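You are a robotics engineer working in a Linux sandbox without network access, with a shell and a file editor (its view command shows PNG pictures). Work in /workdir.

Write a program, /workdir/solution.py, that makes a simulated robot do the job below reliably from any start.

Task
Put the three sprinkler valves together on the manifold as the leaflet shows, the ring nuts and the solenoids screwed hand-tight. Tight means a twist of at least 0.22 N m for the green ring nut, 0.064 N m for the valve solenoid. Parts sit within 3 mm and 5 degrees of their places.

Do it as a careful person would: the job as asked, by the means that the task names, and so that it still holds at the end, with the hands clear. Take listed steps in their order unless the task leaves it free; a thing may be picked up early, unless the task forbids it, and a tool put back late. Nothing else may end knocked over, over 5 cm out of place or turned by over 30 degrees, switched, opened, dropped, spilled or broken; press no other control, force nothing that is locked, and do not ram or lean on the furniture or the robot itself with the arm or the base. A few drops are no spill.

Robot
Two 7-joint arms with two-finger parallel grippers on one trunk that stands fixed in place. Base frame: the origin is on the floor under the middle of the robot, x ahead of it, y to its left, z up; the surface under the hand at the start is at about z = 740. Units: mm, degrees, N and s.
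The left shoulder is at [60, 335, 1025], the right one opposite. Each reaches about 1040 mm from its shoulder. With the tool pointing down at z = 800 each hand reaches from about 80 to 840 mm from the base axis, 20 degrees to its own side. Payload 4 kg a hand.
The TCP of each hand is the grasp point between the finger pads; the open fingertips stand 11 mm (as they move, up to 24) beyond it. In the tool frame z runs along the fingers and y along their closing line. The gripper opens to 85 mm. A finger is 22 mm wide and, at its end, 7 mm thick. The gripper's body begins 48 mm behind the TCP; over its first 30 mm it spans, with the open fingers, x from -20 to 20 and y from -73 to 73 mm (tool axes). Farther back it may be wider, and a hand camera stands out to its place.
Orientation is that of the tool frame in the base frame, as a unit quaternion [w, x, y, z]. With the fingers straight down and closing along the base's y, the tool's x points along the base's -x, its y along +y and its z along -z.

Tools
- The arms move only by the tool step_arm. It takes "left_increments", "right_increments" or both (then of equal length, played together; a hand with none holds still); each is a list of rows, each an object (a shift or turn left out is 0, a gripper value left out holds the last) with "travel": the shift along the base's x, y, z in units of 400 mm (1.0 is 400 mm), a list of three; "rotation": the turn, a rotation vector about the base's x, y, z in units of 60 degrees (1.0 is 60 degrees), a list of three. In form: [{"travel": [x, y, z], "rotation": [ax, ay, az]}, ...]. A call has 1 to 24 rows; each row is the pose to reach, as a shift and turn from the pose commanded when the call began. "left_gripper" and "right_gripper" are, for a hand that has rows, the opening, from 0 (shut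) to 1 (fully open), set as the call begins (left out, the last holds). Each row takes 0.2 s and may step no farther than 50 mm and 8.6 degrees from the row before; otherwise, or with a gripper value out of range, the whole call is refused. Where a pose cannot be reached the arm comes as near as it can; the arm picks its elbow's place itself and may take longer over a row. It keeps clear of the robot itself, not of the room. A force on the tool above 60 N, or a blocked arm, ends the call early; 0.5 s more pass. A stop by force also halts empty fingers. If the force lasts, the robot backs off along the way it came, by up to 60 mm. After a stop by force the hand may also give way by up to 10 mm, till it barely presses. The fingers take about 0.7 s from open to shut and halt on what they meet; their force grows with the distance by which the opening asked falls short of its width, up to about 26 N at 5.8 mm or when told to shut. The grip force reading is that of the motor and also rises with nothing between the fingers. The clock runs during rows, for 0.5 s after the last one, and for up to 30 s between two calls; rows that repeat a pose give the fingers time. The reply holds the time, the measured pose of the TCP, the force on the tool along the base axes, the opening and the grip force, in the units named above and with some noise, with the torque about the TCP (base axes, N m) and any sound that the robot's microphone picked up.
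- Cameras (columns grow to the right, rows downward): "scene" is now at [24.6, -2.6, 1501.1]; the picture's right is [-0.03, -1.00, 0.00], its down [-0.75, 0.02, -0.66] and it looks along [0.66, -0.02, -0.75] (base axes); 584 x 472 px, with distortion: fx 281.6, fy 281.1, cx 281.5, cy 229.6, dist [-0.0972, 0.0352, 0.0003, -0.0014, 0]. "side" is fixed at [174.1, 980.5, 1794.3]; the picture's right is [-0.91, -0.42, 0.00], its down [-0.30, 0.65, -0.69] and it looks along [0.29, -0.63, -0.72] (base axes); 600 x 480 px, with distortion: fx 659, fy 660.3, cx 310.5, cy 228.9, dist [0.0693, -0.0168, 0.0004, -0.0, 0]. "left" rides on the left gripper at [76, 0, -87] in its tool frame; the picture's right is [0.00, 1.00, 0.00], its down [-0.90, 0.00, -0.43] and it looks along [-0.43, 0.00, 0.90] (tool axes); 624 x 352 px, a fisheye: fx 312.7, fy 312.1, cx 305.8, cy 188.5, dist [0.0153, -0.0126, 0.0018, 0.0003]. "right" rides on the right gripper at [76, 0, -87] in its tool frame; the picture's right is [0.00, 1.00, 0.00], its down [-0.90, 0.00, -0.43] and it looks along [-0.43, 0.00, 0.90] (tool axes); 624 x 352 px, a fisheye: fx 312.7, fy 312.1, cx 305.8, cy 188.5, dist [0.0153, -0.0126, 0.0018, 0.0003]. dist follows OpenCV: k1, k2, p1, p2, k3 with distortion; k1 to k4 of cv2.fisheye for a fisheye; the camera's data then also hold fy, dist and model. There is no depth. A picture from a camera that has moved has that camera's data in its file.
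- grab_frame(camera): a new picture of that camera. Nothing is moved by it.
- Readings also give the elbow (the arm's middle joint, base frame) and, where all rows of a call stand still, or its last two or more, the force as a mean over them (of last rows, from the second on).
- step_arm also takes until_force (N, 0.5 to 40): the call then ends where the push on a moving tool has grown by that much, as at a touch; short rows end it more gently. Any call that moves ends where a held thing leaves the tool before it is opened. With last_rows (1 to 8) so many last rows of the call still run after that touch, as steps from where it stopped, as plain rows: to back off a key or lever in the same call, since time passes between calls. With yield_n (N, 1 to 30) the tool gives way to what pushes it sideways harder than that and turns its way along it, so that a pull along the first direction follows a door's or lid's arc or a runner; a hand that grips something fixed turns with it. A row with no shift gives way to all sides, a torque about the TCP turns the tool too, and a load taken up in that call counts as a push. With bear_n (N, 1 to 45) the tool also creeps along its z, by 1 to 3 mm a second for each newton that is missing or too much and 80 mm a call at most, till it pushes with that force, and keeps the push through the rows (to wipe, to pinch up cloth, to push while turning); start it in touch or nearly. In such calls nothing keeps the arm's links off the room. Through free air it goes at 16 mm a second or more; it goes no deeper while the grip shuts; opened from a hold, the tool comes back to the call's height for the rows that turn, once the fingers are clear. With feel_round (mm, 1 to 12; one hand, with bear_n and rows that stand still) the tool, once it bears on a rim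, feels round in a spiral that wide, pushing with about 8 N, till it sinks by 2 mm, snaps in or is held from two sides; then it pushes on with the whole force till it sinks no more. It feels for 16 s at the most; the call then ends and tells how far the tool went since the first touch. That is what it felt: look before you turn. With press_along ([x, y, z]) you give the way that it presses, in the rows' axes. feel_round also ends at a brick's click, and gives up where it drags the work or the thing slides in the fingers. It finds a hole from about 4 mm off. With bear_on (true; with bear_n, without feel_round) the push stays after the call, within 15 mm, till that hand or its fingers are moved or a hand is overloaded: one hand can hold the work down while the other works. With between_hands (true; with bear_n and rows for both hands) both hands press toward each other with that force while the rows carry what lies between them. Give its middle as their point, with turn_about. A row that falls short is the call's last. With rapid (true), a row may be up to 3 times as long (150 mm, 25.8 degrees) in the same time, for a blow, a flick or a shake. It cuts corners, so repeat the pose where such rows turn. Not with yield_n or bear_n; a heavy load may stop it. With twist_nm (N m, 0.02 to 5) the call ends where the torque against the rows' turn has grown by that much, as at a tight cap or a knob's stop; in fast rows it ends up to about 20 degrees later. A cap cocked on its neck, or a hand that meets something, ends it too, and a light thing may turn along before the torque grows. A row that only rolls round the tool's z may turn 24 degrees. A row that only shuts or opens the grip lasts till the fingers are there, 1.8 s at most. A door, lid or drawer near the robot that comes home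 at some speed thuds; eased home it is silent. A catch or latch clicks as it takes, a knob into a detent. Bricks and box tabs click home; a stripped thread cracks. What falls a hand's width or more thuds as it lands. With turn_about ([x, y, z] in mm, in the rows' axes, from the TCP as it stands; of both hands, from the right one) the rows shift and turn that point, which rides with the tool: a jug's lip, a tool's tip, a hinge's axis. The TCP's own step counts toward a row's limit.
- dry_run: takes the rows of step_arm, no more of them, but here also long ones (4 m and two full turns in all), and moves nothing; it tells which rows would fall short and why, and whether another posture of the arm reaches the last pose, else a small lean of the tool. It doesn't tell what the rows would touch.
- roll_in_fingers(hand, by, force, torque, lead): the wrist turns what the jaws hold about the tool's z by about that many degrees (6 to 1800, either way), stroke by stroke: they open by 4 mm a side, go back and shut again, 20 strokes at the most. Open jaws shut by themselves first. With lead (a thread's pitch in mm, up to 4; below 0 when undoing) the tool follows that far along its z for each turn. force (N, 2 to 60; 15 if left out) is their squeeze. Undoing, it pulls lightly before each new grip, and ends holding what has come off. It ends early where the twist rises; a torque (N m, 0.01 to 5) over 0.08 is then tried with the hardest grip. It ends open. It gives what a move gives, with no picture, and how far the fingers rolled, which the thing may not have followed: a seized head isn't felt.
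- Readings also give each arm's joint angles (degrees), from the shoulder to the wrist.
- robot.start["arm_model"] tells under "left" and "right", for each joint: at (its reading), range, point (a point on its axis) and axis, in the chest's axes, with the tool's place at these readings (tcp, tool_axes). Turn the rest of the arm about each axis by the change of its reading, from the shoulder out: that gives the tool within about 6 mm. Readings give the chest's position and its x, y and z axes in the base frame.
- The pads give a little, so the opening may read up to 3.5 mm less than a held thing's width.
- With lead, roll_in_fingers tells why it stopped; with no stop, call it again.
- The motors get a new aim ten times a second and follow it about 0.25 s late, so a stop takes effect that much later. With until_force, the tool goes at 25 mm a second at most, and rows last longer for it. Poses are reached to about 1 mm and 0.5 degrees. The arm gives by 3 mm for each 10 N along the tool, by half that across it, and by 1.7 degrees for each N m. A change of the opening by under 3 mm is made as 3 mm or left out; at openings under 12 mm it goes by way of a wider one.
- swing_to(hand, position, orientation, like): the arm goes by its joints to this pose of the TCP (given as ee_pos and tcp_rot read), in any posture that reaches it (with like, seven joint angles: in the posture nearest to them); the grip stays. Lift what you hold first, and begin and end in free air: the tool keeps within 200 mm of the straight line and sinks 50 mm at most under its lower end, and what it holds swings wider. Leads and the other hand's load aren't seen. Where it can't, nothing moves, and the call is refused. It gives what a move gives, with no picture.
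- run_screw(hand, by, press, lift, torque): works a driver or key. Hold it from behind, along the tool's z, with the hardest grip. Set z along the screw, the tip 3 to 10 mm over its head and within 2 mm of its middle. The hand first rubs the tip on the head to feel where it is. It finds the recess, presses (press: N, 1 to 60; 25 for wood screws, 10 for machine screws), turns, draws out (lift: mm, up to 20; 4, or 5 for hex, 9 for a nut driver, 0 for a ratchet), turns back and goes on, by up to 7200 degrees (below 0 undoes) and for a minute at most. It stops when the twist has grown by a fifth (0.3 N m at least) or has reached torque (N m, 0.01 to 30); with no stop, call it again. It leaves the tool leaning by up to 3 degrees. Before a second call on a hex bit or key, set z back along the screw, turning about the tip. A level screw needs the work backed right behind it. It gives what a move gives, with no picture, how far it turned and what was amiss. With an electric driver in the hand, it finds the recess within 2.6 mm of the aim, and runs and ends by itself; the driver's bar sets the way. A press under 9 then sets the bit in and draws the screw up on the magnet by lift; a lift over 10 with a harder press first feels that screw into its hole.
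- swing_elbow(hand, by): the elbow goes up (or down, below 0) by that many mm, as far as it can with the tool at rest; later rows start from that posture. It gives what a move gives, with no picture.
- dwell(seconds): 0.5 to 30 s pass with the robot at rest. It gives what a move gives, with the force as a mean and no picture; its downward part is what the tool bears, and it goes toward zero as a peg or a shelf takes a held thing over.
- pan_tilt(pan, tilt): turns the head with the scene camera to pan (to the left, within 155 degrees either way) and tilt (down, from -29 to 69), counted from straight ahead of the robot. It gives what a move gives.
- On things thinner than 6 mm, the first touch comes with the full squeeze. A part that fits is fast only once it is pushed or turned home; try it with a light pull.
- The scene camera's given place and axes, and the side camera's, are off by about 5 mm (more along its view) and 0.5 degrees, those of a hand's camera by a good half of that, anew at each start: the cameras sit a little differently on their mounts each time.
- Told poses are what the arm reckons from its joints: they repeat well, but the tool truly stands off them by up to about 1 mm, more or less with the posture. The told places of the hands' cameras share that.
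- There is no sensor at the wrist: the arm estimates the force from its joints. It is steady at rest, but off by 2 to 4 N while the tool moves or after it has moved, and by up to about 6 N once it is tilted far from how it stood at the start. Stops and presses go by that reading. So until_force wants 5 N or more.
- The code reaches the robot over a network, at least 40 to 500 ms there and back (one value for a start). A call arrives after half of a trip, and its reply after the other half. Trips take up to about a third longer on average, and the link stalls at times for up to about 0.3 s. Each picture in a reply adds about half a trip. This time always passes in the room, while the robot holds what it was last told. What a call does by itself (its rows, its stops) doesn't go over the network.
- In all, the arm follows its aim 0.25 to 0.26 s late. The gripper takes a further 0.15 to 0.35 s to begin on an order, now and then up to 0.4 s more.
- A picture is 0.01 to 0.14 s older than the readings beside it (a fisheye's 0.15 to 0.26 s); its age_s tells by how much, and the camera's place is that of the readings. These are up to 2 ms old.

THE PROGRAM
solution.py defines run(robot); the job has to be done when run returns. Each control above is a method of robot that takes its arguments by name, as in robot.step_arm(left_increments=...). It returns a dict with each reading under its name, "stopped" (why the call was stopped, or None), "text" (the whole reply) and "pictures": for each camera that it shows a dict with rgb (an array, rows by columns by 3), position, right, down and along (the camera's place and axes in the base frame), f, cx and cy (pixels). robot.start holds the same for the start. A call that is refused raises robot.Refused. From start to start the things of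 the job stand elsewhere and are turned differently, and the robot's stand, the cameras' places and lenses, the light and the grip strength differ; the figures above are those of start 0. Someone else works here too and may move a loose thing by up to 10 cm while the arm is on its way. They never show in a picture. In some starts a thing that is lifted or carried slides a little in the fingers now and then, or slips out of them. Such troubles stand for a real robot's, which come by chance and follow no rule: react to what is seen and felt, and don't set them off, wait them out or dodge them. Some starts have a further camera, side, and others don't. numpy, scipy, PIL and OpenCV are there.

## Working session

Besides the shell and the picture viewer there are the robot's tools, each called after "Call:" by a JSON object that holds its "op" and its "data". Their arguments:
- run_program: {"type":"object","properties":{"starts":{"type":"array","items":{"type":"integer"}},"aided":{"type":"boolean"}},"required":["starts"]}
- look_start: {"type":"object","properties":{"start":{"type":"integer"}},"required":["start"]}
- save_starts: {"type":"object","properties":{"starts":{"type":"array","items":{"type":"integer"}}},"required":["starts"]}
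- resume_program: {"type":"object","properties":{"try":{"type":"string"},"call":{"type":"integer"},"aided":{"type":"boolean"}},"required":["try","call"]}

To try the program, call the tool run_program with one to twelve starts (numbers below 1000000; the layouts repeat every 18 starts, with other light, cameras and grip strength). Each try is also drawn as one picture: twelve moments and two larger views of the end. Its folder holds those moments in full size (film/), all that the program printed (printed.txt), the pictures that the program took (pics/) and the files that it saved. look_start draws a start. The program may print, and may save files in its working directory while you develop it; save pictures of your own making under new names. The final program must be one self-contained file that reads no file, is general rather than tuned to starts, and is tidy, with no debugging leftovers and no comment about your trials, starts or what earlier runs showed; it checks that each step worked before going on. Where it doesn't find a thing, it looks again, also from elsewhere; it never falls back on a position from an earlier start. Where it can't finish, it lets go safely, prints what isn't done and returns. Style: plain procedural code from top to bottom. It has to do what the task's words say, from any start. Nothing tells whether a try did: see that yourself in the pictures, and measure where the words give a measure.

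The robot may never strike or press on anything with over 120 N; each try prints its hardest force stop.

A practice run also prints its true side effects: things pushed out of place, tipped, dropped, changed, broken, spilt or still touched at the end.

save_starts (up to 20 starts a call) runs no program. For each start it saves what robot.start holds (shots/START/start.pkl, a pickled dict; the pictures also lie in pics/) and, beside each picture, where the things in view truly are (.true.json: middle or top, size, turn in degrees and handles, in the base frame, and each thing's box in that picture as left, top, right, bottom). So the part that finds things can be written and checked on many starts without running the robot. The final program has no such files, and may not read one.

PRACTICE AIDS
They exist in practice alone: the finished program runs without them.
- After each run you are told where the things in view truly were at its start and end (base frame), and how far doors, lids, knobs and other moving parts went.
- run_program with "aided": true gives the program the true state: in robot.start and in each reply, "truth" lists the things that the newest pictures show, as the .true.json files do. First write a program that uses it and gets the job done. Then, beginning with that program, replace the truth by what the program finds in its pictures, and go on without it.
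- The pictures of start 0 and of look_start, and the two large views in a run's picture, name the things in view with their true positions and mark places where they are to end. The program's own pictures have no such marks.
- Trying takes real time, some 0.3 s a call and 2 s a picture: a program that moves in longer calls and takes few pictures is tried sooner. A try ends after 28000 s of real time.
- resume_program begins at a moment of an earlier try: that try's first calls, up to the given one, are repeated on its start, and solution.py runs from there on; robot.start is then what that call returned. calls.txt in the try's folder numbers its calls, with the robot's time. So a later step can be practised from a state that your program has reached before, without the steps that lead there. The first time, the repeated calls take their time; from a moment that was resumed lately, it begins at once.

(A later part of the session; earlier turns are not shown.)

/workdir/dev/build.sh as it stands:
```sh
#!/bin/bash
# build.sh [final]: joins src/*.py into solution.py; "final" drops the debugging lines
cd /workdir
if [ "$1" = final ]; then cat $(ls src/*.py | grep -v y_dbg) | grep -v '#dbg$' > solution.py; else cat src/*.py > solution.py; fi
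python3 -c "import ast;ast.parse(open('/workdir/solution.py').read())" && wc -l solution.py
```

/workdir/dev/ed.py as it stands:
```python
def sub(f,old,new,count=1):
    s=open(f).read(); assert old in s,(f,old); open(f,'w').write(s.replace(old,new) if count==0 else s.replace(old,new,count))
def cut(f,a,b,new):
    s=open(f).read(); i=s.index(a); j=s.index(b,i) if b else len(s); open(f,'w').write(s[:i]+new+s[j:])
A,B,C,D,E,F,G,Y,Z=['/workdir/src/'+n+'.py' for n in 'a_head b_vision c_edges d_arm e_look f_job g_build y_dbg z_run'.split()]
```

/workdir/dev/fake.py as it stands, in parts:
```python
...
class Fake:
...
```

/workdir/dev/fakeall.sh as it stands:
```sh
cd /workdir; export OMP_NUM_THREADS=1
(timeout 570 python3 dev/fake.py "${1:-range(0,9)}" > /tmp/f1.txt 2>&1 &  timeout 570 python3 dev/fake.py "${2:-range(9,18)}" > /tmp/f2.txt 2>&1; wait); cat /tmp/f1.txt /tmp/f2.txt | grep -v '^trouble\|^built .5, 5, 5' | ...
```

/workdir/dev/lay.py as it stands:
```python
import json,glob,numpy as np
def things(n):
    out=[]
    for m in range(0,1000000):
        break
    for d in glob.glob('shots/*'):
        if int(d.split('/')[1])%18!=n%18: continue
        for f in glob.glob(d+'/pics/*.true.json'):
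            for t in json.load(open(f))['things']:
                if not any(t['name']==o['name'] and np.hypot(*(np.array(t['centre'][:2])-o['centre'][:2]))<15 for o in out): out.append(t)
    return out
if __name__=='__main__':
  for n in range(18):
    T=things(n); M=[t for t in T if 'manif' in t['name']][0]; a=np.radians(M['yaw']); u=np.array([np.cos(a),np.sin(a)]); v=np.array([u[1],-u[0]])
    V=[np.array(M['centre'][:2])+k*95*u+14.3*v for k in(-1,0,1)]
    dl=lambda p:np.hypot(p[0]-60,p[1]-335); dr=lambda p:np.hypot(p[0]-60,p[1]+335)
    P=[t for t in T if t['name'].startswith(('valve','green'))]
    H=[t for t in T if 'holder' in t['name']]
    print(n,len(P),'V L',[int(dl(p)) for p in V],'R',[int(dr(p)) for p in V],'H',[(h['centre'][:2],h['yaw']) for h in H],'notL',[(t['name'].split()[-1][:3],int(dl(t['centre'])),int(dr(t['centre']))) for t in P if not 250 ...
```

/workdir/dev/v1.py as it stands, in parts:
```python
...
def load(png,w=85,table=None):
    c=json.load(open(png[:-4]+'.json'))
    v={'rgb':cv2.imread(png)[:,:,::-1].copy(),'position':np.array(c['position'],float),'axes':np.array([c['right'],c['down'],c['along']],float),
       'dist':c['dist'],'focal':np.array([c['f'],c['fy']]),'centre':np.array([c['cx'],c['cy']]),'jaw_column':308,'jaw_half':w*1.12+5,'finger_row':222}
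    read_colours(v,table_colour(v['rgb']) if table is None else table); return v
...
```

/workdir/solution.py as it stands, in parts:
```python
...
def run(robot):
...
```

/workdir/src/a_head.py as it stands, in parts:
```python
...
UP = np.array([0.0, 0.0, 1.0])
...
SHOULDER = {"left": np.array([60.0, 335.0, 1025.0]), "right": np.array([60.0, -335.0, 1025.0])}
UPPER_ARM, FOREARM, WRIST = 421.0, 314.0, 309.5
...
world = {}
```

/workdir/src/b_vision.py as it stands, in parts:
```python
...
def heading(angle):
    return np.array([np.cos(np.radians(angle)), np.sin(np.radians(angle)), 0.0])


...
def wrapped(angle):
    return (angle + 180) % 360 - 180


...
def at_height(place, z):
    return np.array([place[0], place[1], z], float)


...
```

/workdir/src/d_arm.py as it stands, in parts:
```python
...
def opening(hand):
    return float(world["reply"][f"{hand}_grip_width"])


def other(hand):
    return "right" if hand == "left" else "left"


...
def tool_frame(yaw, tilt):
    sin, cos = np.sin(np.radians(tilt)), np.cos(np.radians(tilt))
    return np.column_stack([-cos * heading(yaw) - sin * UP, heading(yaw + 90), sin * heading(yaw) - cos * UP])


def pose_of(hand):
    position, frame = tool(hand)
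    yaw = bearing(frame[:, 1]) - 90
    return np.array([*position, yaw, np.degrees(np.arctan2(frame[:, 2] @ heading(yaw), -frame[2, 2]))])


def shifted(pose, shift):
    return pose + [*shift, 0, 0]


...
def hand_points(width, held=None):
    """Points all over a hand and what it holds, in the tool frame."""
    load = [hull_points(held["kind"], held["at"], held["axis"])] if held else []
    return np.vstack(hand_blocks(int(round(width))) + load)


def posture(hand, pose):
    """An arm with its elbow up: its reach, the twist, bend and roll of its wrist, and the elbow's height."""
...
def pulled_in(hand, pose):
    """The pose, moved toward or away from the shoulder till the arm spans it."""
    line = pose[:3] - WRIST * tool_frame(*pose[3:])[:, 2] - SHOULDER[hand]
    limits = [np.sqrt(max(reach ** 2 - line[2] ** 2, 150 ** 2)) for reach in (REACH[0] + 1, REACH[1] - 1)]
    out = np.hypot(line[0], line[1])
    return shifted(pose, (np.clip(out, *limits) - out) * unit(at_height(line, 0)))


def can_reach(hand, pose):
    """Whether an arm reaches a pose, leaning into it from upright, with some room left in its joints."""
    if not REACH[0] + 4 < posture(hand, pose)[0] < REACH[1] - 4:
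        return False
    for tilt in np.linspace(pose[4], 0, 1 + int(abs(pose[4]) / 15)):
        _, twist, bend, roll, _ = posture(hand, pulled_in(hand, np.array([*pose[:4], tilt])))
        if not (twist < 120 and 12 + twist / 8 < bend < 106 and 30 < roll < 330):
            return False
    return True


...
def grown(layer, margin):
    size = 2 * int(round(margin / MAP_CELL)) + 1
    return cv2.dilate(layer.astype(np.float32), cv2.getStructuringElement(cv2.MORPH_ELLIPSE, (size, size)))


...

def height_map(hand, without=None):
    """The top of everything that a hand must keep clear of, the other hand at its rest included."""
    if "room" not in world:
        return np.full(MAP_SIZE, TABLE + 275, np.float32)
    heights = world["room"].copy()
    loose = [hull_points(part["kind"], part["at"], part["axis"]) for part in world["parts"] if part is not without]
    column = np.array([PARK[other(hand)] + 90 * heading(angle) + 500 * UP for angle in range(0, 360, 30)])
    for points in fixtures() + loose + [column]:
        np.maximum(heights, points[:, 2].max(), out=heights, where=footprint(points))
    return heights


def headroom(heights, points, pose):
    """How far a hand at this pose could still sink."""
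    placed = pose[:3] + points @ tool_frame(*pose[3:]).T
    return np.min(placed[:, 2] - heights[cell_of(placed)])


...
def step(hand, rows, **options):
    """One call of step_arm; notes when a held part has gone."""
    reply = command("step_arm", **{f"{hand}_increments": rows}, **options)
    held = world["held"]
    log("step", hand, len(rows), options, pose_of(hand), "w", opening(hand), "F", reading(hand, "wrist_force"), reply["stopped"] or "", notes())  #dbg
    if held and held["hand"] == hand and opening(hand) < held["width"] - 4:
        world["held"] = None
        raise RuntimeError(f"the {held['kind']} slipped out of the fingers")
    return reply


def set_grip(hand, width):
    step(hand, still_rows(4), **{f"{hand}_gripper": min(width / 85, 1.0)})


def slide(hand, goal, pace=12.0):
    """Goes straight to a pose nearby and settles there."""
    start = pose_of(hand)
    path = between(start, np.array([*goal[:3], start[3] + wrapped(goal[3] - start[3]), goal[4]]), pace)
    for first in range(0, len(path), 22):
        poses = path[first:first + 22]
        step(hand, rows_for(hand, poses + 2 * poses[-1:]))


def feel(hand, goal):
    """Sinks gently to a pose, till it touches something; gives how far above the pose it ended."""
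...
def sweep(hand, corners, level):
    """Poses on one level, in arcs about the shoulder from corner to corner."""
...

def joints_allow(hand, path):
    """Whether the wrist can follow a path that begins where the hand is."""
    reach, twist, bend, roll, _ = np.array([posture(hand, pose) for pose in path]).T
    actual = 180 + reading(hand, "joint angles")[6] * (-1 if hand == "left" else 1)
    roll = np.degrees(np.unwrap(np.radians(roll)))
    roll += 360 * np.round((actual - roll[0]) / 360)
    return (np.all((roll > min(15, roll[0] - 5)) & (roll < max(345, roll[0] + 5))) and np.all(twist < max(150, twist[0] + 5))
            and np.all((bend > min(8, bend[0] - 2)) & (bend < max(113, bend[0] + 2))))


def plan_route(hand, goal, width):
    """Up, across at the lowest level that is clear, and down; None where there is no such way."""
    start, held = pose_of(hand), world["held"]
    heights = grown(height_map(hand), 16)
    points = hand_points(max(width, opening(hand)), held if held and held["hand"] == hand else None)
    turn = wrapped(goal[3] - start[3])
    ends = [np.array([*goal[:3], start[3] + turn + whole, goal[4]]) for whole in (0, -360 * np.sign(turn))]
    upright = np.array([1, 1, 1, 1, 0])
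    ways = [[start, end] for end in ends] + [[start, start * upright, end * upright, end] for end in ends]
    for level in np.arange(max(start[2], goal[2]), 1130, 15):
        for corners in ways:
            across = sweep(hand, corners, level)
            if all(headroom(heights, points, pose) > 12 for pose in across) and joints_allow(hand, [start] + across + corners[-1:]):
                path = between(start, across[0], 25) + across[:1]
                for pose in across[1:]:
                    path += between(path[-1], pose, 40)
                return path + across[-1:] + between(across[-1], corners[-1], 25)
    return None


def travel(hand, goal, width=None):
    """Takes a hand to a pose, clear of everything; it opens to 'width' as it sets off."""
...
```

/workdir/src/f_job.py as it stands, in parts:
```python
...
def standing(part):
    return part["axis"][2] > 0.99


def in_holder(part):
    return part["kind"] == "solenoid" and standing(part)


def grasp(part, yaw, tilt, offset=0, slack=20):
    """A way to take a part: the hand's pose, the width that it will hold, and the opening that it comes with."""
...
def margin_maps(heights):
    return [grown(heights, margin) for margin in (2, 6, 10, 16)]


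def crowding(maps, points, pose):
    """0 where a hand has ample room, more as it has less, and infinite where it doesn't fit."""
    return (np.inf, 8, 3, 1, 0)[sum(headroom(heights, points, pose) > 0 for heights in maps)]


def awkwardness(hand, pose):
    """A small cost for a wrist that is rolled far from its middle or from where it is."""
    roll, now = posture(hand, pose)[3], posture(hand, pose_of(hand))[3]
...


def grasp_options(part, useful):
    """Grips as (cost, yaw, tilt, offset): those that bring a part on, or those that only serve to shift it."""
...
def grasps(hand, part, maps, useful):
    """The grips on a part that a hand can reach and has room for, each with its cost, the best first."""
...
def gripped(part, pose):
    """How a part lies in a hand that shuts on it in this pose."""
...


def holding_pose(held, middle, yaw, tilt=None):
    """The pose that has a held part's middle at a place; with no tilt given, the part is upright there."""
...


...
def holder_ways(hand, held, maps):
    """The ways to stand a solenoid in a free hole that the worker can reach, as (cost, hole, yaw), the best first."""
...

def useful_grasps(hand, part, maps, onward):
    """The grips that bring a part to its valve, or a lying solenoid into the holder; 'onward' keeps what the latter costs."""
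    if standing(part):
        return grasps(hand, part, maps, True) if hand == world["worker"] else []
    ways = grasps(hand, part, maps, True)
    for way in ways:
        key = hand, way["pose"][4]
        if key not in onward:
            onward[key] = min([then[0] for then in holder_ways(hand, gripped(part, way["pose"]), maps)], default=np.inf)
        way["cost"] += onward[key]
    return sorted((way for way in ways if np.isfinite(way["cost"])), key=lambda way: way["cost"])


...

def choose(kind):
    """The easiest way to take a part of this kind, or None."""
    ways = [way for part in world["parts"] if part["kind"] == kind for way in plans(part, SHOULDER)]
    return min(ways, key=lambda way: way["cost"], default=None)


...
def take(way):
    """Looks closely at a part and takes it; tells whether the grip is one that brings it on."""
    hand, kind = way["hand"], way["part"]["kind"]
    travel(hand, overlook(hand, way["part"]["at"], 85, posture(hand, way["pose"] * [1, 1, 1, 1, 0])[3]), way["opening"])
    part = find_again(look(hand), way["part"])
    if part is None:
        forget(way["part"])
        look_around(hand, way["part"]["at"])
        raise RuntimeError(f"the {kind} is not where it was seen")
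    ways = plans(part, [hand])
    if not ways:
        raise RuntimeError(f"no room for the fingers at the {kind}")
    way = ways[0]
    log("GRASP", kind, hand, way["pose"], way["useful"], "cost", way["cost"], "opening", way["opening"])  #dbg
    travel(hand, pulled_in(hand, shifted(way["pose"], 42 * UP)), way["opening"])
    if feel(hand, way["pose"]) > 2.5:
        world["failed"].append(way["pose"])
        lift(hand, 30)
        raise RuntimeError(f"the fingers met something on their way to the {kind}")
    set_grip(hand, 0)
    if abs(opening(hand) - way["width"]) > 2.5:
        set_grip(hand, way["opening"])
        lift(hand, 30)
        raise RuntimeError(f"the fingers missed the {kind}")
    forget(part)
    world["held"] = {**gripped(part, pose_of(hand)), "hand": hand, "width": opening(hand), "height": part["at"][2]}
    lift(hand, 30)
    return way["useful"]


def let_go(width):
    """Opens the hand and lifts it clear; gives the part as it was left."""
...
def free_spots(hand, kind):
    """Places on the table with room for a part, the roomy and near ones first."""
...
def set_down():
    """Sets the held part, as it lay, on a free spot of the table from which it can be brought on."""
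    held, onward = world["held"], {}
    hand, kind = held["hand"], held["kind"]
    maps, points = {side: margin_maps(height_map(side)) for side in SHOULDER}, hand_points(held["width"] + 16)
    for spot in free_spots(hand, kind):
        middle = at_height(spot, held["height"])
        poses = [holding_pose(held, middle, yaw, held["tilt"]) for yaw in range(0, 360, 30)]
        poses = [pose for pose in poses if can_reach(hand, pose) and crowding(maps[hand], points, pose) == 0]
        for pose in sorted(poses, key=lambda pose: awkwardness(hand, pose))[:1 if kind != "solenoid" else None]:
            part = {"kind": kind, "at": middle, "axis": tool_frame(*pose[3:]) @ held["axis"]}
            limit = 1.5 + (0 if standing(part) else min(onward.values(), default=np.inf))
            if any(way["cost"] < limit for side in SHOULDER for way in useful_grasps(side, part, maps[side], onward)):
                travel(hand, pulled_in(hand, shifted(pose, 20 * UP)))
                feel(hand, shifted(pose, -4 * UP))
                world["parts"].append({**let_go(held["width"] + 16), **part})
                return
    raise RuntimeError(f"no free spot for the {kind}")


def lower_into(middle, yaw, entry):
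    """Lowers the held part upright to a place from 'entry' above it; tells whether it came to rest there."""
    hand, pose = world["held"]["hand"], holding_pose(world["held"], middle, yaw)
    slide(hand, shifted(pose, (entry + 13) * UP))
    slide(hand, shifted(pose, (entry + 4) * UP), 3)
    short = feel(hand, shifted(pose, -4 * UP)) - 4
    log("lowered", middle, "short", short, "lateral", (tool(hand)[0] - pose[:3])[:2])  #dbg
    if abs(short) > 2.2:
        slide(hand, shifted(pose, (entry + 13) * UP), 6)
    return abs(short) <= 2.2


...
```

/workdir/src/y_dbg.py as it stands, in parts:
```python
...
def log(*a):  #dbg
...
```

```bash
cd /workdir; cat > /tmp/t1.py <<'EOF'
import sys; sys.argv=['','[]']
exec(open('/workdir/dev/fake.py').read())
for d in sorted(glob.glob('shots/*'),key=lambda d:int(d[6:]))[:18]:
    S=pickle.load(open(d+'/start.pkl','rb')); world['reply']=S
    print(d[6:],*[f"{np.round(pose_of(h))} j {np.round(S[h+'_joint angles'])} r {posture(h,pose_of(h))[3]:.0f}" for h in SHOULDER]) if int(d[6:]) in (1,5,17,16,9) else 0
_pr=plan_route; cnt=0
def plan_route(hand,goal,width):
    global cnt
    r=_pr(hand,goal,width)
    if r is None and cnt<2:
        cnt+=1; start=pose_of(hand); print('NO ROUTE',hand,start,goal,np.round(posture(hand,start)),np.round(posture(hand,goal)))
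        turn=wrapped(goal[3]-start[3]); u=np.array([1,1,1,1,0]); heights=grown(height_map(hand),16); pts=hand_points(opening(hand),world['held'])
        for w in (0,-360*np.sign(turn)):
            end=np.array([*goal[:3],start[3]+turn+w,goal[4]])
            for lv in (820,900,1000):
                a=sweep(hand,[start,start*u,end*u,end],lv); P=np.array([posture(hand,p) for p in a])
                print(w,lv,'head',round(min(headroom(heights,pts,p) for p in a)),'min',np.round(P.min(0)),'max',np.round(P.max(0)),joints_allow(hand,[start]+a+[end]))
    return r
for N in (4,10):
    rng=np.random.default_rng(N); stat=[]; cnt=0
    fk=Fake(pickle.load(open(f'/workdir/shots/{N%18}/start.pkl','rb')))
    try: run(fk)
    except Exception as e: print(e)
EOF
python3 /tmp/t1.py
```

```text
1 [ 497.  220. 1017.    0.    0.] j [ -8.  24. -33.  85.  13.  74. 154.] r 15 [ 442. -126. 1043.    0.    0.] j [  2.  22. -38.  85.  13.  78. 140.] r 332
5 [ 522.  394. 1072.    0.    0.] j [  20.   25.   45.   76.  -17.   86. -157.] r 353 [ 374.  -34. 1061.    0.    0.] j [ 38.  17.  -7.  83.   2.  80. 135.] r 316
9 [ 540.   71. 1096.    0.    0.] j [ 20.  35. -20.  51.  11.  96. 145.] r 29 [ 461. -424. 1067.    0.    0.] j [  28.   19.   59.   88.  -17.   82. -149.] r 13
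16 [ 464.  286. 1012.    0.   -0.] j [-37.  28. -65.  94.  26.  75. 148.] r 7 [ 504. -202. 1012.    0.    0.] j [-17.  33. -56.  83.  27.  78. 140.] r 343
17 [536. 325. 997.   0.   0.] j [-38.  48. -80.  82.  47.  88. 141.] r 1 [ 436. -146. 1048.   -0.   -0.] j [ -2.  20. -39.  87.  12.  78. 142.] r 333
NO ROUTE right [408.  459.7 796.8 -90.  -45. ] [379.4  83.6 824.8 130.   45. ] [ 673.   48.   30.  247. 1166.] [ 524.   52.   62.  136. 1289.]
0 820 head -752 min [ 519.    0.   31.   77. 1136.] max [ 719.   52.   84.  244. 1335.] True
0 900 head -671 min [ 532.    0.   37.   77. 1181.] max [ 719.   48.   91.  234. 1365.] True
0 1000 head -570 min [ 559.    0.   49.   77. 1224.] max [ 719.   45.   99.  223. 1388.] True
360.0 820 head -752 min [ 519.    0.   31.    7. 1136.] max [ 719.   52.   84.  359. 1335.] False
360.0 900 head -671 min [ 532.    0.   37.    7. 1181.] max [ 719.   48.   91.  359. 1365.] False
360.0 1000 head -570 min [ 559.    0.   49.    7. 1224.] max [ 719.   45.   99.  359. 1388.] False
NO ROUTE right [408.  459.7 796.8 -90.  -45. ] [359.1  97.8 824.8 340.   45. ] [ 673.   48.   30.  247. 1166.] [ 517.   53.   61.  224. 1293.]
0 820 head -752 min [ 513.    0.   31.  204. 1136.] max [ 719.   53.   84.  285. 1336.] True
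0 900 head -671 min [ 525.    0.   37.  204. 1181.] max [ 719.   49.   91.  285. 1367.] True
0 1000 head -570 min [ 551.    0.   49.  204. 1224.] max [ 719.   46.   99.  285. 1389.] True
-360.0 820 head -752 min [ 513.    0.   31.    3. 1136.] max [ 719.   53.   84.  356. 1336.] False
-360.0 900 head -671 min [ 525.    0.   37.    3. 1181.] max [ 719.   49.   91.  356. 1367.] False
-360.0 1000 head -570 min [ 551.    0.   49.    3. 1224.] max [ 719.   46.   99.  356. 1389.] False
TROUBLE no way to stand the solenoid in the holder
trouble solenoid 1 no way to stand the solenoid in the holder
no clear way for the right hand
NO ROUTE left [608.2 370.1 796.8  60.  -45. ] [362.3 149.7 824.8  70.   45. ] [ 695.   28.  102.   38. 1138.] [ 453.   36.   66.  156. 1319.]
0 820 head -94 min [ 370.    0.   31.   39. 1151.] max [ 695.   37.  104.  157. 1399.] True
0 900 head -14 min [ 400.    0.   46.   42. 1187.] max [ 701.   34.  111.  150. 1426.] True
0 1000 head 86 min [ 455.    0.   65.   48. 1209.] max [ 719.   34.  124.  141. 1440.] False
-360.0 820 head -94 min [ 370.    0.   31.    3. 1151.] max [ 695.   37.  104.  356. 1399.] False
-360.0 900 head -14 min [ 400.    0.   46.    3. 1187.] max [ 701.   34.  111.  356. 1426.] False
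-360.0 1000 head 86 min [ 455.    0.   65.    3. 1209.] max [ 719.   34.  124.  356. 1440.] False
NO ROUTE left [608.2 370.1 796.8  60.  -45. ] [360.3  90.6 824.8  60.   45. ] [ 695.   28.  102.   38. 1138.] [ 474.   38.   68.  153. 1311.]
0 820 head -94 min [ 401.    0.   34.   39. 1151.] max [ 695.   38.  104.  153. 1389.] True
0 900 head -14 min [ 429.    0.   48.   42. 1187.] max [ 701.   36.  111.  146. 1418.] True
0 1000 head 86 min [ 480.    0.   67.   48. 1209.] max [ 719.   35.  124.  137. 1434.] False
-0.0 820 head -94 min [ 401.    0.   34.   39. 1151.] max [ 695.   38.  104.  153. 1389.] True
-0.0 900 head -14 min [ 429.    0.   48.   42. 1187.] max [ 701.   36.  111.  146. 1418.] True
-0.0 1000 head 86 min [ 480.    0.   67.   48. 1209.] max [ 719.   35.  124.  137. 1434.] False
TROUBLE no way to stand the solenoid in the holder
trouble solenoid 1 no way to stand the solenoid in the holder
built [5, 5, 5]
```

```bash
cd /workdir; python3 - <<'EOF'
exec(open('/workdir/dev/ed.py').read())
sub(D,'12 + twist / 8 < bend < 106','12 + twist / 8 < bend < 97')
sub(D,'def height_map(hand, without=None):','def height_map(hand, without=None, berth=150):')
sub(D,'PARK[other(hand)] + 90 * heading','PARK[other(hand)] + berth * heading')
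sub(D,'heights = grown(height_map(hand), 16)','heights = grown(height_map(hand, berth=90), 16)')
sub(D,'''    upright = np.array([1, 1, 1, 1, 0])
    ways = [[start, end] for end in ends] + [[start, start * upright, end * upright, end] for end in ends]
''','''    ways = [[start, end] for end in ends] + [[start, straightened(start, pivot), straightened(end, pivot), end]
                                             for pivot in (0, WRIST / 2, WRIST) for end in ends]
''')
sub(D,'def joints_allow','''def straightened(pose, pivot=0.0):
    """The pose with its lean taken out, turned about a point that far behind the TCP."""
    return np.array([*at_height(pose[:3] - pivot * tool_frame(*pose[3:])[:, 2], pose[2]), pose[3], 0])


def joints_allow''')
sub(F,'way["pose"] * [1, 1, 1, 1, 0]','straightened(way["pose"])')
cut(F,'def useful_grasps','def choose','''def holder_costs(maps):
    """For each hand and lean of its grip on a lying solenoid: how much harder than the easiest it is to stand it up."""
    part, costs = {"kind": "solenoid", "at": np.zeros(3), "axis": heading(0)}, {}
    for hand in SHOULDER:
        for _, yaw, tilt, _ in grasp_options(part, True):
            ways = holder_ways(hand, gripped(part, grasp(part, yaw, tilt)["pose"]), maps[hand])
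            costs[hand, tilt] = ways[0][0] if ways else np.inf
    return {key: cost - min(*costs.values(), 20) for key, cost in costs.items()}


def useful_grasps(hand, part, maps, onward):
    """The grips that bring a part to its valve, or a lying solenoid into the holder, the best first."""
    if standing(part):
        return grasps(hand, part, maps, True) if hand == world["worker"] else []
    ways = [{**way, "cost": way["cost"] + onward[hand, way["pose"][4]]} for way in grasps(hand, part, maps, True)]
    return sorted((way for way in ways if np.isfinite(way["cost"])), key=lambda way: way["cost"])


def plans(part, hands):
    """The ways for these hands to take a part, each marked with whether it brings the part on, the best first."""
    ways, maps = [], {hand: margin_maps(height_map(hand, part)) for hand in SHOULDER}
    onward = None if standing(part) else holder_costs(maps)
    for hand in hands:
        extra = 20 * max(0.0, 0.45 - part["likeness"]) - 20 * in_holder(part) + (hand != world["worker"])
        for useful, found in ((True, useful_grasps(hand, part, maps[hand], onward)), (False, grasps(hand, part, maps[hand], False))):
            ways += [{**way, "cost": way["cost"] + extra + 12 * (not useful), "hand": hand, "part": part, "useful": useful}
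                     for way in found[:1]]
    return sorted(ways, key=lambda way: way["cost"])


''')
cut(F,'    held, onward = world["held"], {}','def lower_into','''    held = world["held"]
    hand, kind = held["hand"], held["kind"]
    maps, points = {side: margin_maps(height_map(side)) for side in SHOULDER}, hand_points(held["width"] + 16)
    onward = holder_costs(maps) if kind == "solenoid" else None
    for spot in free_spots(hand, kind):
        middle = at_height(spot, held["height"])
        poses = [holding_pose(held, middle, yaw, held["tilt"]) for yaw in range(0, 360, 30)]
        poses = [pose for pose in poses if can_reach(hand, pose) and crowding(maps[hand], points, pose) == 0]
        for pose in sorted(poses, key=lambda pose: awkwardness(hand, pose))[:None if onward else 1]:
            part = {"kind": kind, "at": middle, "axis": tool_frame(*pose[3:]) @ held["axis"]}
            above = pulled_in(hand, shifted(pose, 20 * UP))
            easy = any(way["cost"] < 2 for side in SHOULDER for way in useful_grasps(side, part, maps[side], onward))
            if easy and plan_route(hand, above, 0):
                travel(hand, above)
                feel(hand, shifted(pose, -4 * UP))
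                world["parts"].append({**let_go(held["width"] + 16), **part})
                return
    raise RuntimeError(f"no free spot for the {kind}")


''')
EOF
bash dev/fakeall.sh
```

```text
0 sim 1579 cpu 87 diaL sprL bonL nutR* nutL solL* solL-38 H194 solL diaL diaL*-12 diaL sprL sprL bonL bonR* bonL nutR* nutL nutR* nutL solL* solR-38 H207 solL solR*-30 solR-38 H207 solL
1 sim 1464 cpu 82 diaL sprL bonL nutL solL*[5] solL-45 H165 solL diaL diaL sprL sprL bonL bonR*-22 bonL nutL nutR* nutL solR*[6] solL-38 H188 solL solR*-15[6] solR33 H46 solL
2 sim 1488 cpu 59 diaL sprL bonL nutR* nutL solR-45 H210 solL diaL diaL sprL sprL bonL bonR* bonL nutR* nutL nutR* nutL solL40 H329 solL solR25[5] H33 solL
3 sim 1398 cpu 66 diaL sprL bonL nutL solR-38 H158 solL diaL diaL sprL sprL bonL bonL nutL nutR* nutL solL* solL-45 H167 solL solR*-15 solR-45 H151 solL
4 sim 1389 cpu 73 diaL sprL bonL nutL solL-45 H199 solL diaL diaL sprL sprR* sprL bonL bonL nutL nutR* nutL solL* solL-38 H166 solL solL*[5] solL-45 H199 solL
5 sim 1396 cpu 66 diaL sprL bonL nutL solR40 H50 solL diaL diaL sprL sprR*22 sprL bonL bonL nutL nutL solL* solR33 H45 solL solL* solL-38 H172 solL
6 sim 1389 cpu 81 diaL sprL bonL nutL solL* solL-38 H194 solL diaL diaL sprL sprL bonL bonL nutL nutR* nutL solL* solL-38 H194 solL solL* solR25 H52 solL
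7 sim 1449 cpu 52 diaL sprL bonL nutL solL-38 H169 solL diaR* diaL diaL*12 diaL sprL sprL bonL bonR* bonL nutL nutL solR25[5] H34 solL solL* solR-45 H215 solL
9 sim 1489 cpu 59 diaL sprL bonL nutL solR25 H33 solL diaL diaL sprL sprL bonR* bonL bonL*-12 bonL nutR* nutL nutR* nutL solR25 H33 solL solR25 H33 solL
10 sim 1421 cpu 70 diaL sprL bonL nutL solR-45 H215 solL diaL diaL sprL sprL bonL bonR* bonL nutL nutR*12 nutL solL* solL-45 H159 solL solL* solL-38 H164 solL
11 sim 1536 cpu 69 diaL sprL bonL nutL solL33 H328 solL diaL diaL*-22 diaL sprL sprL*-12 sprL bonR* bonL bonR*-12 bonL nutR* nutL nutR* nutL solL25[5] H327 solL solR*-15 solL-38 H158 solL
12 sim 1375 cpu 61 diaL sprL bonL nutL solL-38 H197 solL diaL*-12 diaL diaL*-22 diaL sprL sprL bonL bonR* bonL nutL nutL solR33 H51 solL solL* solL-38 H197 solL
13 sim 1347 cpu 71 diaL sprL bonL nutL solL-45 H163 solL diaL diaL sprL sprL bonL bonR* bonL nutL nutL solL* solL-38 H191 solL solR* solR-38 H217 solL
14 sim 1404 cpu 60 diaL sprL bonL nutL solL-38 H204 solL diaL diaL sprL sprL*-12 sprL bonR* bonL bonR* bonL nutL nutR* nutL solL25 H329 solL solL25 H329 solL
15 sim 1556 cpu 90 diaL sprL bonL nutL solL* solL-45 H168 solL diaL diaL*12 diaL sprR* sprL sprL*12 sprL bonR* bonL bonR* bonL nutL nutL solL* solL-38 H169 solL solR* solR-38 H204 solL
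16 sim 1362 cpu 62 diaL sprL bonL nutL solR33[5] H47 solL diaL diaL sprL sprR* sprL bonL bonL nutL nutL solR33 H47 solL solL* solL-38 H169 solL
```

```bash
cd /workdir; dev/build.sh
```

```text
1402 solution.py
```

Call:
{"op": "run_program", "data": {"starts": [1,6,8,15], "aided": true}}

```text
start 1: the program ran to its end; ended at 163 s after 91 calls; force stops 0; side effects: none; picture: runs/017_start1/film.png
truly, at the start (base frame, mm): sprinkler manifold middle [480.0, 200.0, 773.0], turned -90.0 degrees; valve diaphragm middle [422.0, 447.0, 753.0], turned 149.0 degrees; valve spring middle [621.0, 433.0, 749.0], turned -94.0 degrees; valve bonnet middle [708.0, -20.0, 756.0], turned 65.0 degrees; valve diaphragm middle [633.0, 188.0, 753.0], turned -148.0 degrees; valve spring middle [615.0, 270.0, 749.0], turned -152.0 degrees; valve bonnet middle [328.0, -157.0, 756.0], turned -97.0 degrees; valve diaphragm middle [631.0, 338.0, 753.0], turned 20.0 degrees; valve spring middle [350.0, 586.0, 749.0], turned 122.0 degrees; valve bonnet middle [354.0, -59.0, 756.0], turned 142.0 degrees; green ring nut middle [468.0, -222.0, 749.0], turned -71.0 degrees; valve solenoid middle [329.0, 327.0, 754.0], turned -51.0 degrees; green ring nut middle [444.0, -76.0, 749.0], turned -171.0 degrees; valve solenoid middle [268.0, 276.0, 754.0], turned 148.0 degrees; green ring nut middle [546.0, -129.0, 749.0], turned -90.0 degrees; valve solenoid middle [347.0, 94.0, 754.0], turned 85.0 degrees
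truly, at the end (base frame, mm): sprinkler manifold middle [480.0, 200.0, 773.0], turned -90.0 degrees; valve diaphragm middle [465.0, 295.0, 800.0], turned 120.0 degrees; valve spring middle [621.0, 433.0, 749.0], turned -94.0 degrees; valve bonnet middle [708.0, -20.0, 756.0], turned 65.0 degrees; valve diaphragm middle [633.0, 188.0, 753.0], turned -148.0 degrees; valve spring middle [615.0, 270.0, 749.0], turned -152.0 degrees; valve bonnet middle [328.0, -157.0, 756.0], turned -97.0 degrees; valve diaphragm middle [631.0, 338.0, 753.0], turned 20.0 degrees; valve spring middle [350.0, 586.0, 749.0], turned 122.0 degrees; valve bonnet middle [354.0, -59.0, 756.0], turned 142.0 degrees; green ring nut middle [468.0, -222.0, 749.0], turned -71.0 degrees; valve solenoid middle [329.0, 327.0, 754.0], turned -51.0 degrees; green ring nut middle [444.0, -76.0, 749.0], turned -171.0 degrees; valve solenoid middle [268.0, 276.0, 754.0], turned 148.0 degrees; green ring nut middle [546.0, -129.0, 749.0], turned -90.0 degrees; valve solenoid middle [347.0, 94.0, 754.0], turned 85.0 degrees
trouble spring 0 the spring is not where it was seen
trouble spring 0 the spring is not where it was seen
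trouble spring 0 the spring is not where it was seen
trouble spring 0 the spring is not where it was seen
built [1, 0, 0]

start 6: the program ran to its end; ended at 766 s after 335 calls; force stops 0; side effects: none; picture: runs/017_start6/film.png
truly, at the start (base frame, mm): sprinkler manifold middle [607.0, 245.0, 773.0], turned 77.0 degrees; valve diaphragm middle [634.0, 593.0, 753.0], turned 66.0 degrees; valve spring middle [460.0, 600.0, 749.0], turned 164.0 degrees; valve bonnet middle [552.0, 4.0, 756.0], turned 92.0 degrees; valve diaphragm middle [457.0, 461.0, 753.0], turned -170.0 degrees; valve spring middle [725.0, 503.0, 749.0], turned -124.0 degrees; valve bonnet middle [646.0, 3.0, 756.0], turned -59.0 degrees; valve diaphragm middle [550.0, 487.0, 753.0], turned -99.0 degrees; valve spring middle [698.0, 461.0, 749.0], turned 39.0 degrees; valve bonnet middle [391.0, 77.0, 756.0], turned -54.0 degrees; green ring nut middle [472.0, -12.0, 749.0], turned -63.0 degrees; valve solenoid middle [380.0, 416.0, 754.0], turned 14.0 degrees; green ring nut middle [516.0, -179.0, 749.0], turned -22.0 degrees; valve solenoid middle [405.0, 579.0, 754.0], turned -46.0 degrees; green ring nut middle [620.0, -89.0, 749.0], turned 77.0 degrees; valve solenoid middle [351.0, 289.0, 754.0], turned 178.0 degrees
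truly, at the end (base frame, mm): sprinkler manifold middle [608.0, 247.0, 773.0], turned 77.0 degrees; valve diaphragm middle [643.0, 337.0, 800.0], turned 37.0 degrees; valve spring middle [602.0, 151.0, 808.0], turned 107.0 degrees; valve bonnet middle [601.0, 151.0, 816.0], turned 107.0 degrees; valve diaphragm middle [601.0, 151.0, 800.0], turned 160.0 degrees; valve spring middle [725.0, 503.0, 749.0], turned -124.0 degrees; valve bonnet middle [646.0, 3.0, 756.0], turned -59.0 degrees; valve diaphragm middle [622.0, 244.0, 800.0], turned -129.0 degrees; valve spring middle [698.0, 461.0, 749.0], turned 39.0 degrees; valve bonnet middle [391.0, 77.0, 756.0], turned -54.0 degrees; green ring nut middle [472.0, -12.0, 749.0], turned -63.0 degrees; valve solenoid middle [380.0, 416.0, 754.0], turned 14.0 degrees; green ring nut middle [516.0, -179.0, 749.0], turned -22.0 degrees; valve solenoid middle [601.0, 151.0, 849.0], turned -103.0 degrees; green ring nut middle [601.0, 151.0, 805.0], turned -94.0 degrees; valve solenoid middle [351.0, 289.0, 754.0], turned 178.0 degrees
trouble spring 0 the spring is not where it was seen
trouble spring 0 the spring is not where it was seen
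trouble spring 0 the spring is not where it was seen
trouble spring 1 the spring is not where it was seen
trouble spring 1 the spring is not where it was seen
trouble spring 1 the spring is not where it was seen
trouble spring 1 the spring is not where it was seen
built [5, 1, 1]

start 8: the program ran to its end; ended at 753 s after 335 calls; force stops 0; side effects: none; picture: runs/017_start8/film.png
truly, at the start (base frame, mm): sprinkler manifold middle [613.0, 102.0, 773.0], turned -84.0 degrees; valve diaphragm middle [685.0, 337.0, 753.0], turned 19.0 degrees; valve spring middle [474.0, 245.0, 749.0], turned 157.0 degrees; valve bonnet middle [498.0, -135.0, 756.0], turned -45.0 degrees; valve diaphragm middle [584.0, 351.0, 753.0], turned 136.0 degrees; valve spring middle [575.0, 428.0, 749.0], turned 90.0 degrees; valve bonnet middle [426.0, -232.0, 756.0], turned -121.0 degrees; valve diaphragm middle [816.0, 169.0, 753.0], turned -169.0 degrees; valve spring middle [738.0, 385.0, 749.0], turned 57.0 degrees; valve bonnet middle [660.0, -263.0, 756.0], turned 96.0 degrees; green ring nut middle [805.0, -112.0, 749.0], turned -2.0 degrees; valve solenoid middle [761.0, 168.0, 754.0], turned 6.0 degrees; green ring nut middle [775.0, 68.0, 749.0], turned 40.0 degrees; valve solenoid middle [453.0, 301.0, 754.0], turned -138.0 degrees; green ring nut middle [510.0, -315.0, 749.0], turned 179.0 degrees; valve solenoid middle [600.0, -162.0, 754.0], turned 56.0 degrees
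truly, at the end (base frame, mm): sprinkler manifold middle [614.0, 101.0, 773.0], turned -84.0 degrees; valve diaphragm middle [590.0, 193.0, 800.0], turned 2.0 degrees; valve spring middle [474.0, 245.0, 749.0], turned 157.0 degrees; valve bonnet middle [590.0, 194.0, 816.0], turned -21.0 degrees; valve diaphragm middle [599.0, 99.0, 800.0], turned 106.0 degrees; valve spring middle [590.0, 193.0, 808.0], turned 59.0 degrees; valve bonnet middle [426.0, -232.0, 756.0], turned -121.0 degrees; valve diaphragm middle [608.0, 5.0, 800.0], turned 161.0 degrees; valve spring middle [738.0, 385.0, 749.0], turned 57.0 degrees; valve bonnet middle [660.0, -263.0, 756.0], turned 96.0 degrees; green ring nut middle [805.0, -112.0, 749.0], turned -2.0 degrees; valve solenoid middle [761.0, 168.0, 754.0], turned 6.0 degrees; green ring nut middle [775.0, 68.0, 749.0], turned 40.0 degrees; valve solenoid middle [453.0, 301.0, 754.0], turned -138.0 degrees; green ring nut middle [590.0, 194.0, 805.0], turned 58.0 degrees; valve solenoid middle [590.0, 194.0, 849.0], turned -161.0 degrees
trouble spring 1 the spring is not where it was seen
trouble spring 1 the spring is not where it was seen
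trouble spring 1 the spring is not where it was seen
trouble spring 1 the spring is not where it was seen
built [5, 1, 1]

start 15: the program ran to its end; ended at 2155 s after 857 calls; force stops 0; side effects: none; picture: runs/017_start15/film.png
truly, at the start (base frame, mm): sprinkler manifold middle [439.0, 176.0, 773.0], turned -106.0 degrees; valve diaphragm middle [253.0, 480.0, 753.0], turned -104.0 degrees; valve spring middle [255.0, 384.0, 749.0], turned -20.0 degrees; valve bonnet middle [656.0, -161.0, 756.0], turned -127.0 degrees; valve diaphragm middle [534.0, 401.0, 753.0], turned -100.0 degrees; valve spring middle [269.0, 279.0, 749.0], turned -6.0 degrees; valve bonnet middle [289.0, -79.0, 756.0], turned -166.0 degrees; valve diaphragm middle [426.0, 453.0, 753.0], turned 179.0 degrees; valve spring middle [421.0, 543.0, 749.0], turned 113.0 degrees; valve bonnet middle [480.0, -221.0, 756.0], turned -96.0 degrees; green ring nut middle [265.0, -218.0, 749.0], turned -73.0 degrees; valve solenoid middle [227.0, 228.0, 754.0], turned 1.0 degrees; green ring nut middle [457.0, -96.0, 749.0], turned 15.0 degrees; valve solenoid middle [311.0, 484.0, 754.0], turned 120.0 degrees; green ring nut middle [577.0, -65.0, 749.0], turned -72.0 degrees; valve solenoid middle [233.0, 64.0, 754.0], turned -179.0 degrees
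truly, at the end (base frame, mm): sprinkler manifold middle [440.0, 174.0, 773.0], turned -106.0 degrees; valve diaphragm middle [399.0, 87.0, 800.0], turned -161.0 degrees; valve spring middle [426.0, 178.0, 808.0], turned -51.0 degrees; valve bonnet middle [399.0, 87.0, 816.0], turned -98.0 degrees; valve diaphragm middle [452.0, 270.0, 800.0], turned -115.0 degrees; valve spring middle [451.0, 269.0, 808.0], turned -19.0 degrees; valve bonnet middle [452.0, 270.0, 816.0], turned -120.0 degrees; valve diaphragm middle [426.0, 178.0, 800.0], turned 133.0 degrees; valve spring middle [399.0, 86.0, 808.0], turned 47.0 degrees; valve bonnet middle [425.0, 178.0, 816.0], turned -34.0 degrees; green ring nut middle [452.0, 270.0, 805.0], turned 162.0 degrees; valve solenoid middle [276.0, 76.0, 773.0], turned 146.0 degrees; green ring nut middle [426.0, 178.0, 805.0], turned -142.0 degrees; valve solenoid middle [187.0, 83.0, 754.0], turned -80.0 degrees; green ring nut middle [399.0, 87.0, 805.0], turned 101.0 degrees; valve solenoid middle [452.0, 270.0, 849.0], turned -111.0 degrees
trouble spring 0 the spring is not where it was seen
trouble solenoid 0 the solenoid slipped out of the fingers
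trouble spring 1 the spring is not where it was seen
trouble spring 2 no spring within reach
trouble spring 2 the spring does not go into its place
trouble solenoid 1 the solenoid slipped out of the fingers
trouble solenoid 1 the solenoid slipped out of the fingers
trouble solenoid 1 no solenoid within reach
trouble solenoid 1 no solenoid within reach
built [5, 4, 4]
```

```bash
cd /workdir; stat -c '%y %n' runs/017_start*/{view001.pkl,log.txt} | cut -c12-19,36-; cat > dev/lg.sh <<'EOF'
# lg.sh RUN FROM TO : condensed log between sim times
awk -v a=${2:-0} -v b=${3:-99999} '$1+0>=a && $1+0<=b' /workdir/runs/$1/log.txt | grep -v "${4:-^[0-9]* step\|  part}" | cut -c1-${5:-180}
EOF
bash dev/lg.sh 017_start6 130 560 '^[0-9]* step\|  part\|VIEW'
```

```text
04:07:47 runs/017_start1/view001.pkl
04:07:49 runs/017_start15/view001.pkl
04:07:47 runs/017_start6/view001.pkl
04:07:48 runs/017_start8/view001.pkl
04:09:50 runs/017_start1/log.txt
04:46:42 runs/017_start15/log.txt
04:20:32 runs/017_start6/log.txt
04:20:33 runs/017_start8/log.txt
140 TROUBLE the spring is not where it was seen
140 ===== spring 0
140 CHOICE spring [725.8 509.2 749. ] left [725.8 509.2 772.4 195.    0. ] True 0.00
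154 TROUBLE the spring is not where it was seen
154 ===== spring 0
154 CHOICE spring [457.1 594.4 749. ] left [457.1 594.4 772.4 210.    0. ] True 0.01
162 measured spring [459.3 601.1 749. ] coarse [-0.33 -0.06  0.  ] 0.00 share 0.82 like 0.44 TRUTH d=[ 0.72 -1.06  0.  ] tilt 0
162 GRASP spring left [459.3 601.1 772.4 210.    0. ] True cost 0.19 opening 37.10
182 held spring shift -1.20 0.29 TRUTH in tool d=[-0.19  0.03 -0.3 ] tilt 0
182 on valve 0 diaphragm [600.3 150.9 800. ] [-0.02  0.88  0.  ] share 0.69
189 lowered [600.3 150.9 808. ] short 0.00 lateral [ 1.14 -0.89]
196 on valve 0 spring [600.8 151.3 808. ] [0.5  0.35 0.  ] share 0.54
196 ===== bonnet 0
196 CHOICE bonnet [549.7   7.9 756.5] left [549.7   7.9 775.8 135.    0. ] True 0.00
201 measured bonnet [551.5   5.  756.5] coarse [-0.01  0.61  0.  ] 0.00 share 0.70 like 0.87 TRUTH d=[ 0.47 -0.98 -0.5 ] tilt 0
201 GRASP bonnet left [551.5   5.  775.8 135.    0. ] True cost 0.00 opening 52.90
218 held bonnet shift 0.00 0.27 TRUTH in tool d=[ 0.95 -0.22 -0.5 ] tilt 0
218 on valve 0 valve [600.4 150.4 795.4] [ 0.08 -0.56  0.  ] share 0.61
226 lowered [600.4 150.4 816.5] short -0.10 lateral [-0.2   0.06]
232 on valve 0 bonnet [600.7 150.4 816.5] [0.29 0.02 0.  ] share 0.64
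232 ===== nut 0
232 CHOICE nut [618.8 -86.6 749. ] left [618.8 -86.6 763.7 135.    0. ] True 0.01
239 measured nut [619.2 -88.4 749. ] coarse [-0.24  0.67  0.  ] 0.00 share 0.44 like 0.64 TRUTH d=[ 0.76 -0.56  0.  ] tilt 0
239 GRASP nut left [619.2 -88.4 763.7 135.    0. ] True cost 0.00 opening 78.40
256 held nut shift 0.40 0.29 TRUTH in tool d=[ 0.89 -0.34  0.3 ] tilt 0
256 on valve 0 bonnet [601.  150.6 816.5] [0.58 0.22 0.  ] share 0.74
266 lowered [601.  150.6 812. ] short 0.50 lateral [ 0.37 -0.43]
315 rolled [600.2 149.4 822.1 -30.4   0.4] [ -5.1  57.2 -48.6  76.1  43.5  65.3 162.7] None fingers rolled: 720.0 | strokes: 5
317 elbow left [ 399.9  369.9 1269.9] 1321.74
332 on valve 0 nut [599.4 149.8 805. ] [-1.59 -0.85  0.  ] share 0.53
348 twist nut 42.86 z 819.60 [ 0.02 -0.11  0.  ] 
354 twist nut 43.42 z 819.30 [-0.3  -0.02 -0.09] 
361 twist nut 43.35 z 818.90 [-0.6   0.07 -0.05] 
368 twist nut 43.16 z 818.50 [-0.33  0.01 -0.04] 
370 twist nut 14.66 z 818.30 [-0.07  0.55 -0.44] stopped in row 10 (left hand): the torque grew by the amount
372 twist nut 0.00 z 818.30 [-0.09 -0.69  0.07] stopped in row 3 (left hand): the torque grew by the amount 
377 TIGHT True
382 manifold {at: [622.3 240.    0. ], yaw: 79.50, fit: 0.56}
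382 on valve 0 bonnet [602.9 149.9 816.5] [-2.09  3.33  0.  ] share 0.66
382 on valve 1 valve [621.8 243.  795.4] [-0.48  2.96  0.  ] share 0.68
382 on valve 2 valve [640.5 336.1 795.4] [0.87 2.63 0.  ] share 0.59
382 ===== solenoid 0
382 CHOICE solenoid [403.5 578.3 754. ] left [401.1 575.8 770.  225.    0. ] False 12.04
394 measured solenoid [403.7 579.7 754. ] coarse [-0.3  -0.08  0.  ] -133.81 share 0.66 like 0.58 TRUTH d=[ 1.26 -0.74  0.  ] tilt 90
394 GRASP solenoid left [401.3 577.2 770.  226.2   0. ] False cost 12.00 opening 47.60
422 CHOICE solenoid [432. 596. 754.] left [439.3 583.4 768.1 300.  -38. ] True 1.72
429 measured solenoid [425.2 593.7 754. ] coarse [-0.22 -0.71  0.  ] -57.79 share 0.71 like 0.60 TRUTH d=[ 0.77 -0.68  0.  ] tilt 90
429 GRASP solenoid left [433.  581.4 768.1 302.2 -38. ] True cost 1.72 opening 47.60
435 elbow left [ 403.1  196.  1228.8] 1314.04
447 holder way left 0.00 80 -38.13 (411.67, 47.33, 60.86, 166.72, 1283.91)
453 elbow left [ 323.2  502.9 1304.1] 1354.99
459 held solenoid shift -1.60 0.25 TRUTH in tool d=[-0.03 -0.26  0.04] tilt 0
459 holder [393.2 299.4  85.5] 0.91
465 lowered [393.2 299.4 773.5] short 0.18 lateral [0.01 0.05]
469 CHOICE solenoid [393.2 299.4 773.5] left [393.2 299.4 789.7 165.    0. ] True -19.98
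476 measured solenoid [392.9 300.4 773.5] coarse [ 0.28 -0.95  0.  ] 0.00 share 0.62 like 1.00 TRUTH d=[ 0.07 -0.38 -0.5 ] tilt 0
476 GRASP solenoid left [392.9 300.4 789.7 165.    0. ] True cost -20.00 opening 47.60
493 held solenoid shift -0.40 0.22 TRUTH in tool d=[0.54 0.42 0.1 ] tilt 0
493 on valve 0 bonnet [600.6 151.1 816.5] [-2.27  1.19  0.  ] share 0.51
499 lowered [600.6 151.1 852.5] short 0.20 lateral [-0.17 -0.26]
547 rolled [ 600.7  151.4  865.9 -269.8    0.1] [  5.8  47.6 -24.2  72.2  19.1  65.3  58.5] None fingers rolled: 600.0 | strokes: 5
552 on valve 0 solenoid [600.4 151.3 848.5] [-0.21  0.28  0.  ] share 0.61
```

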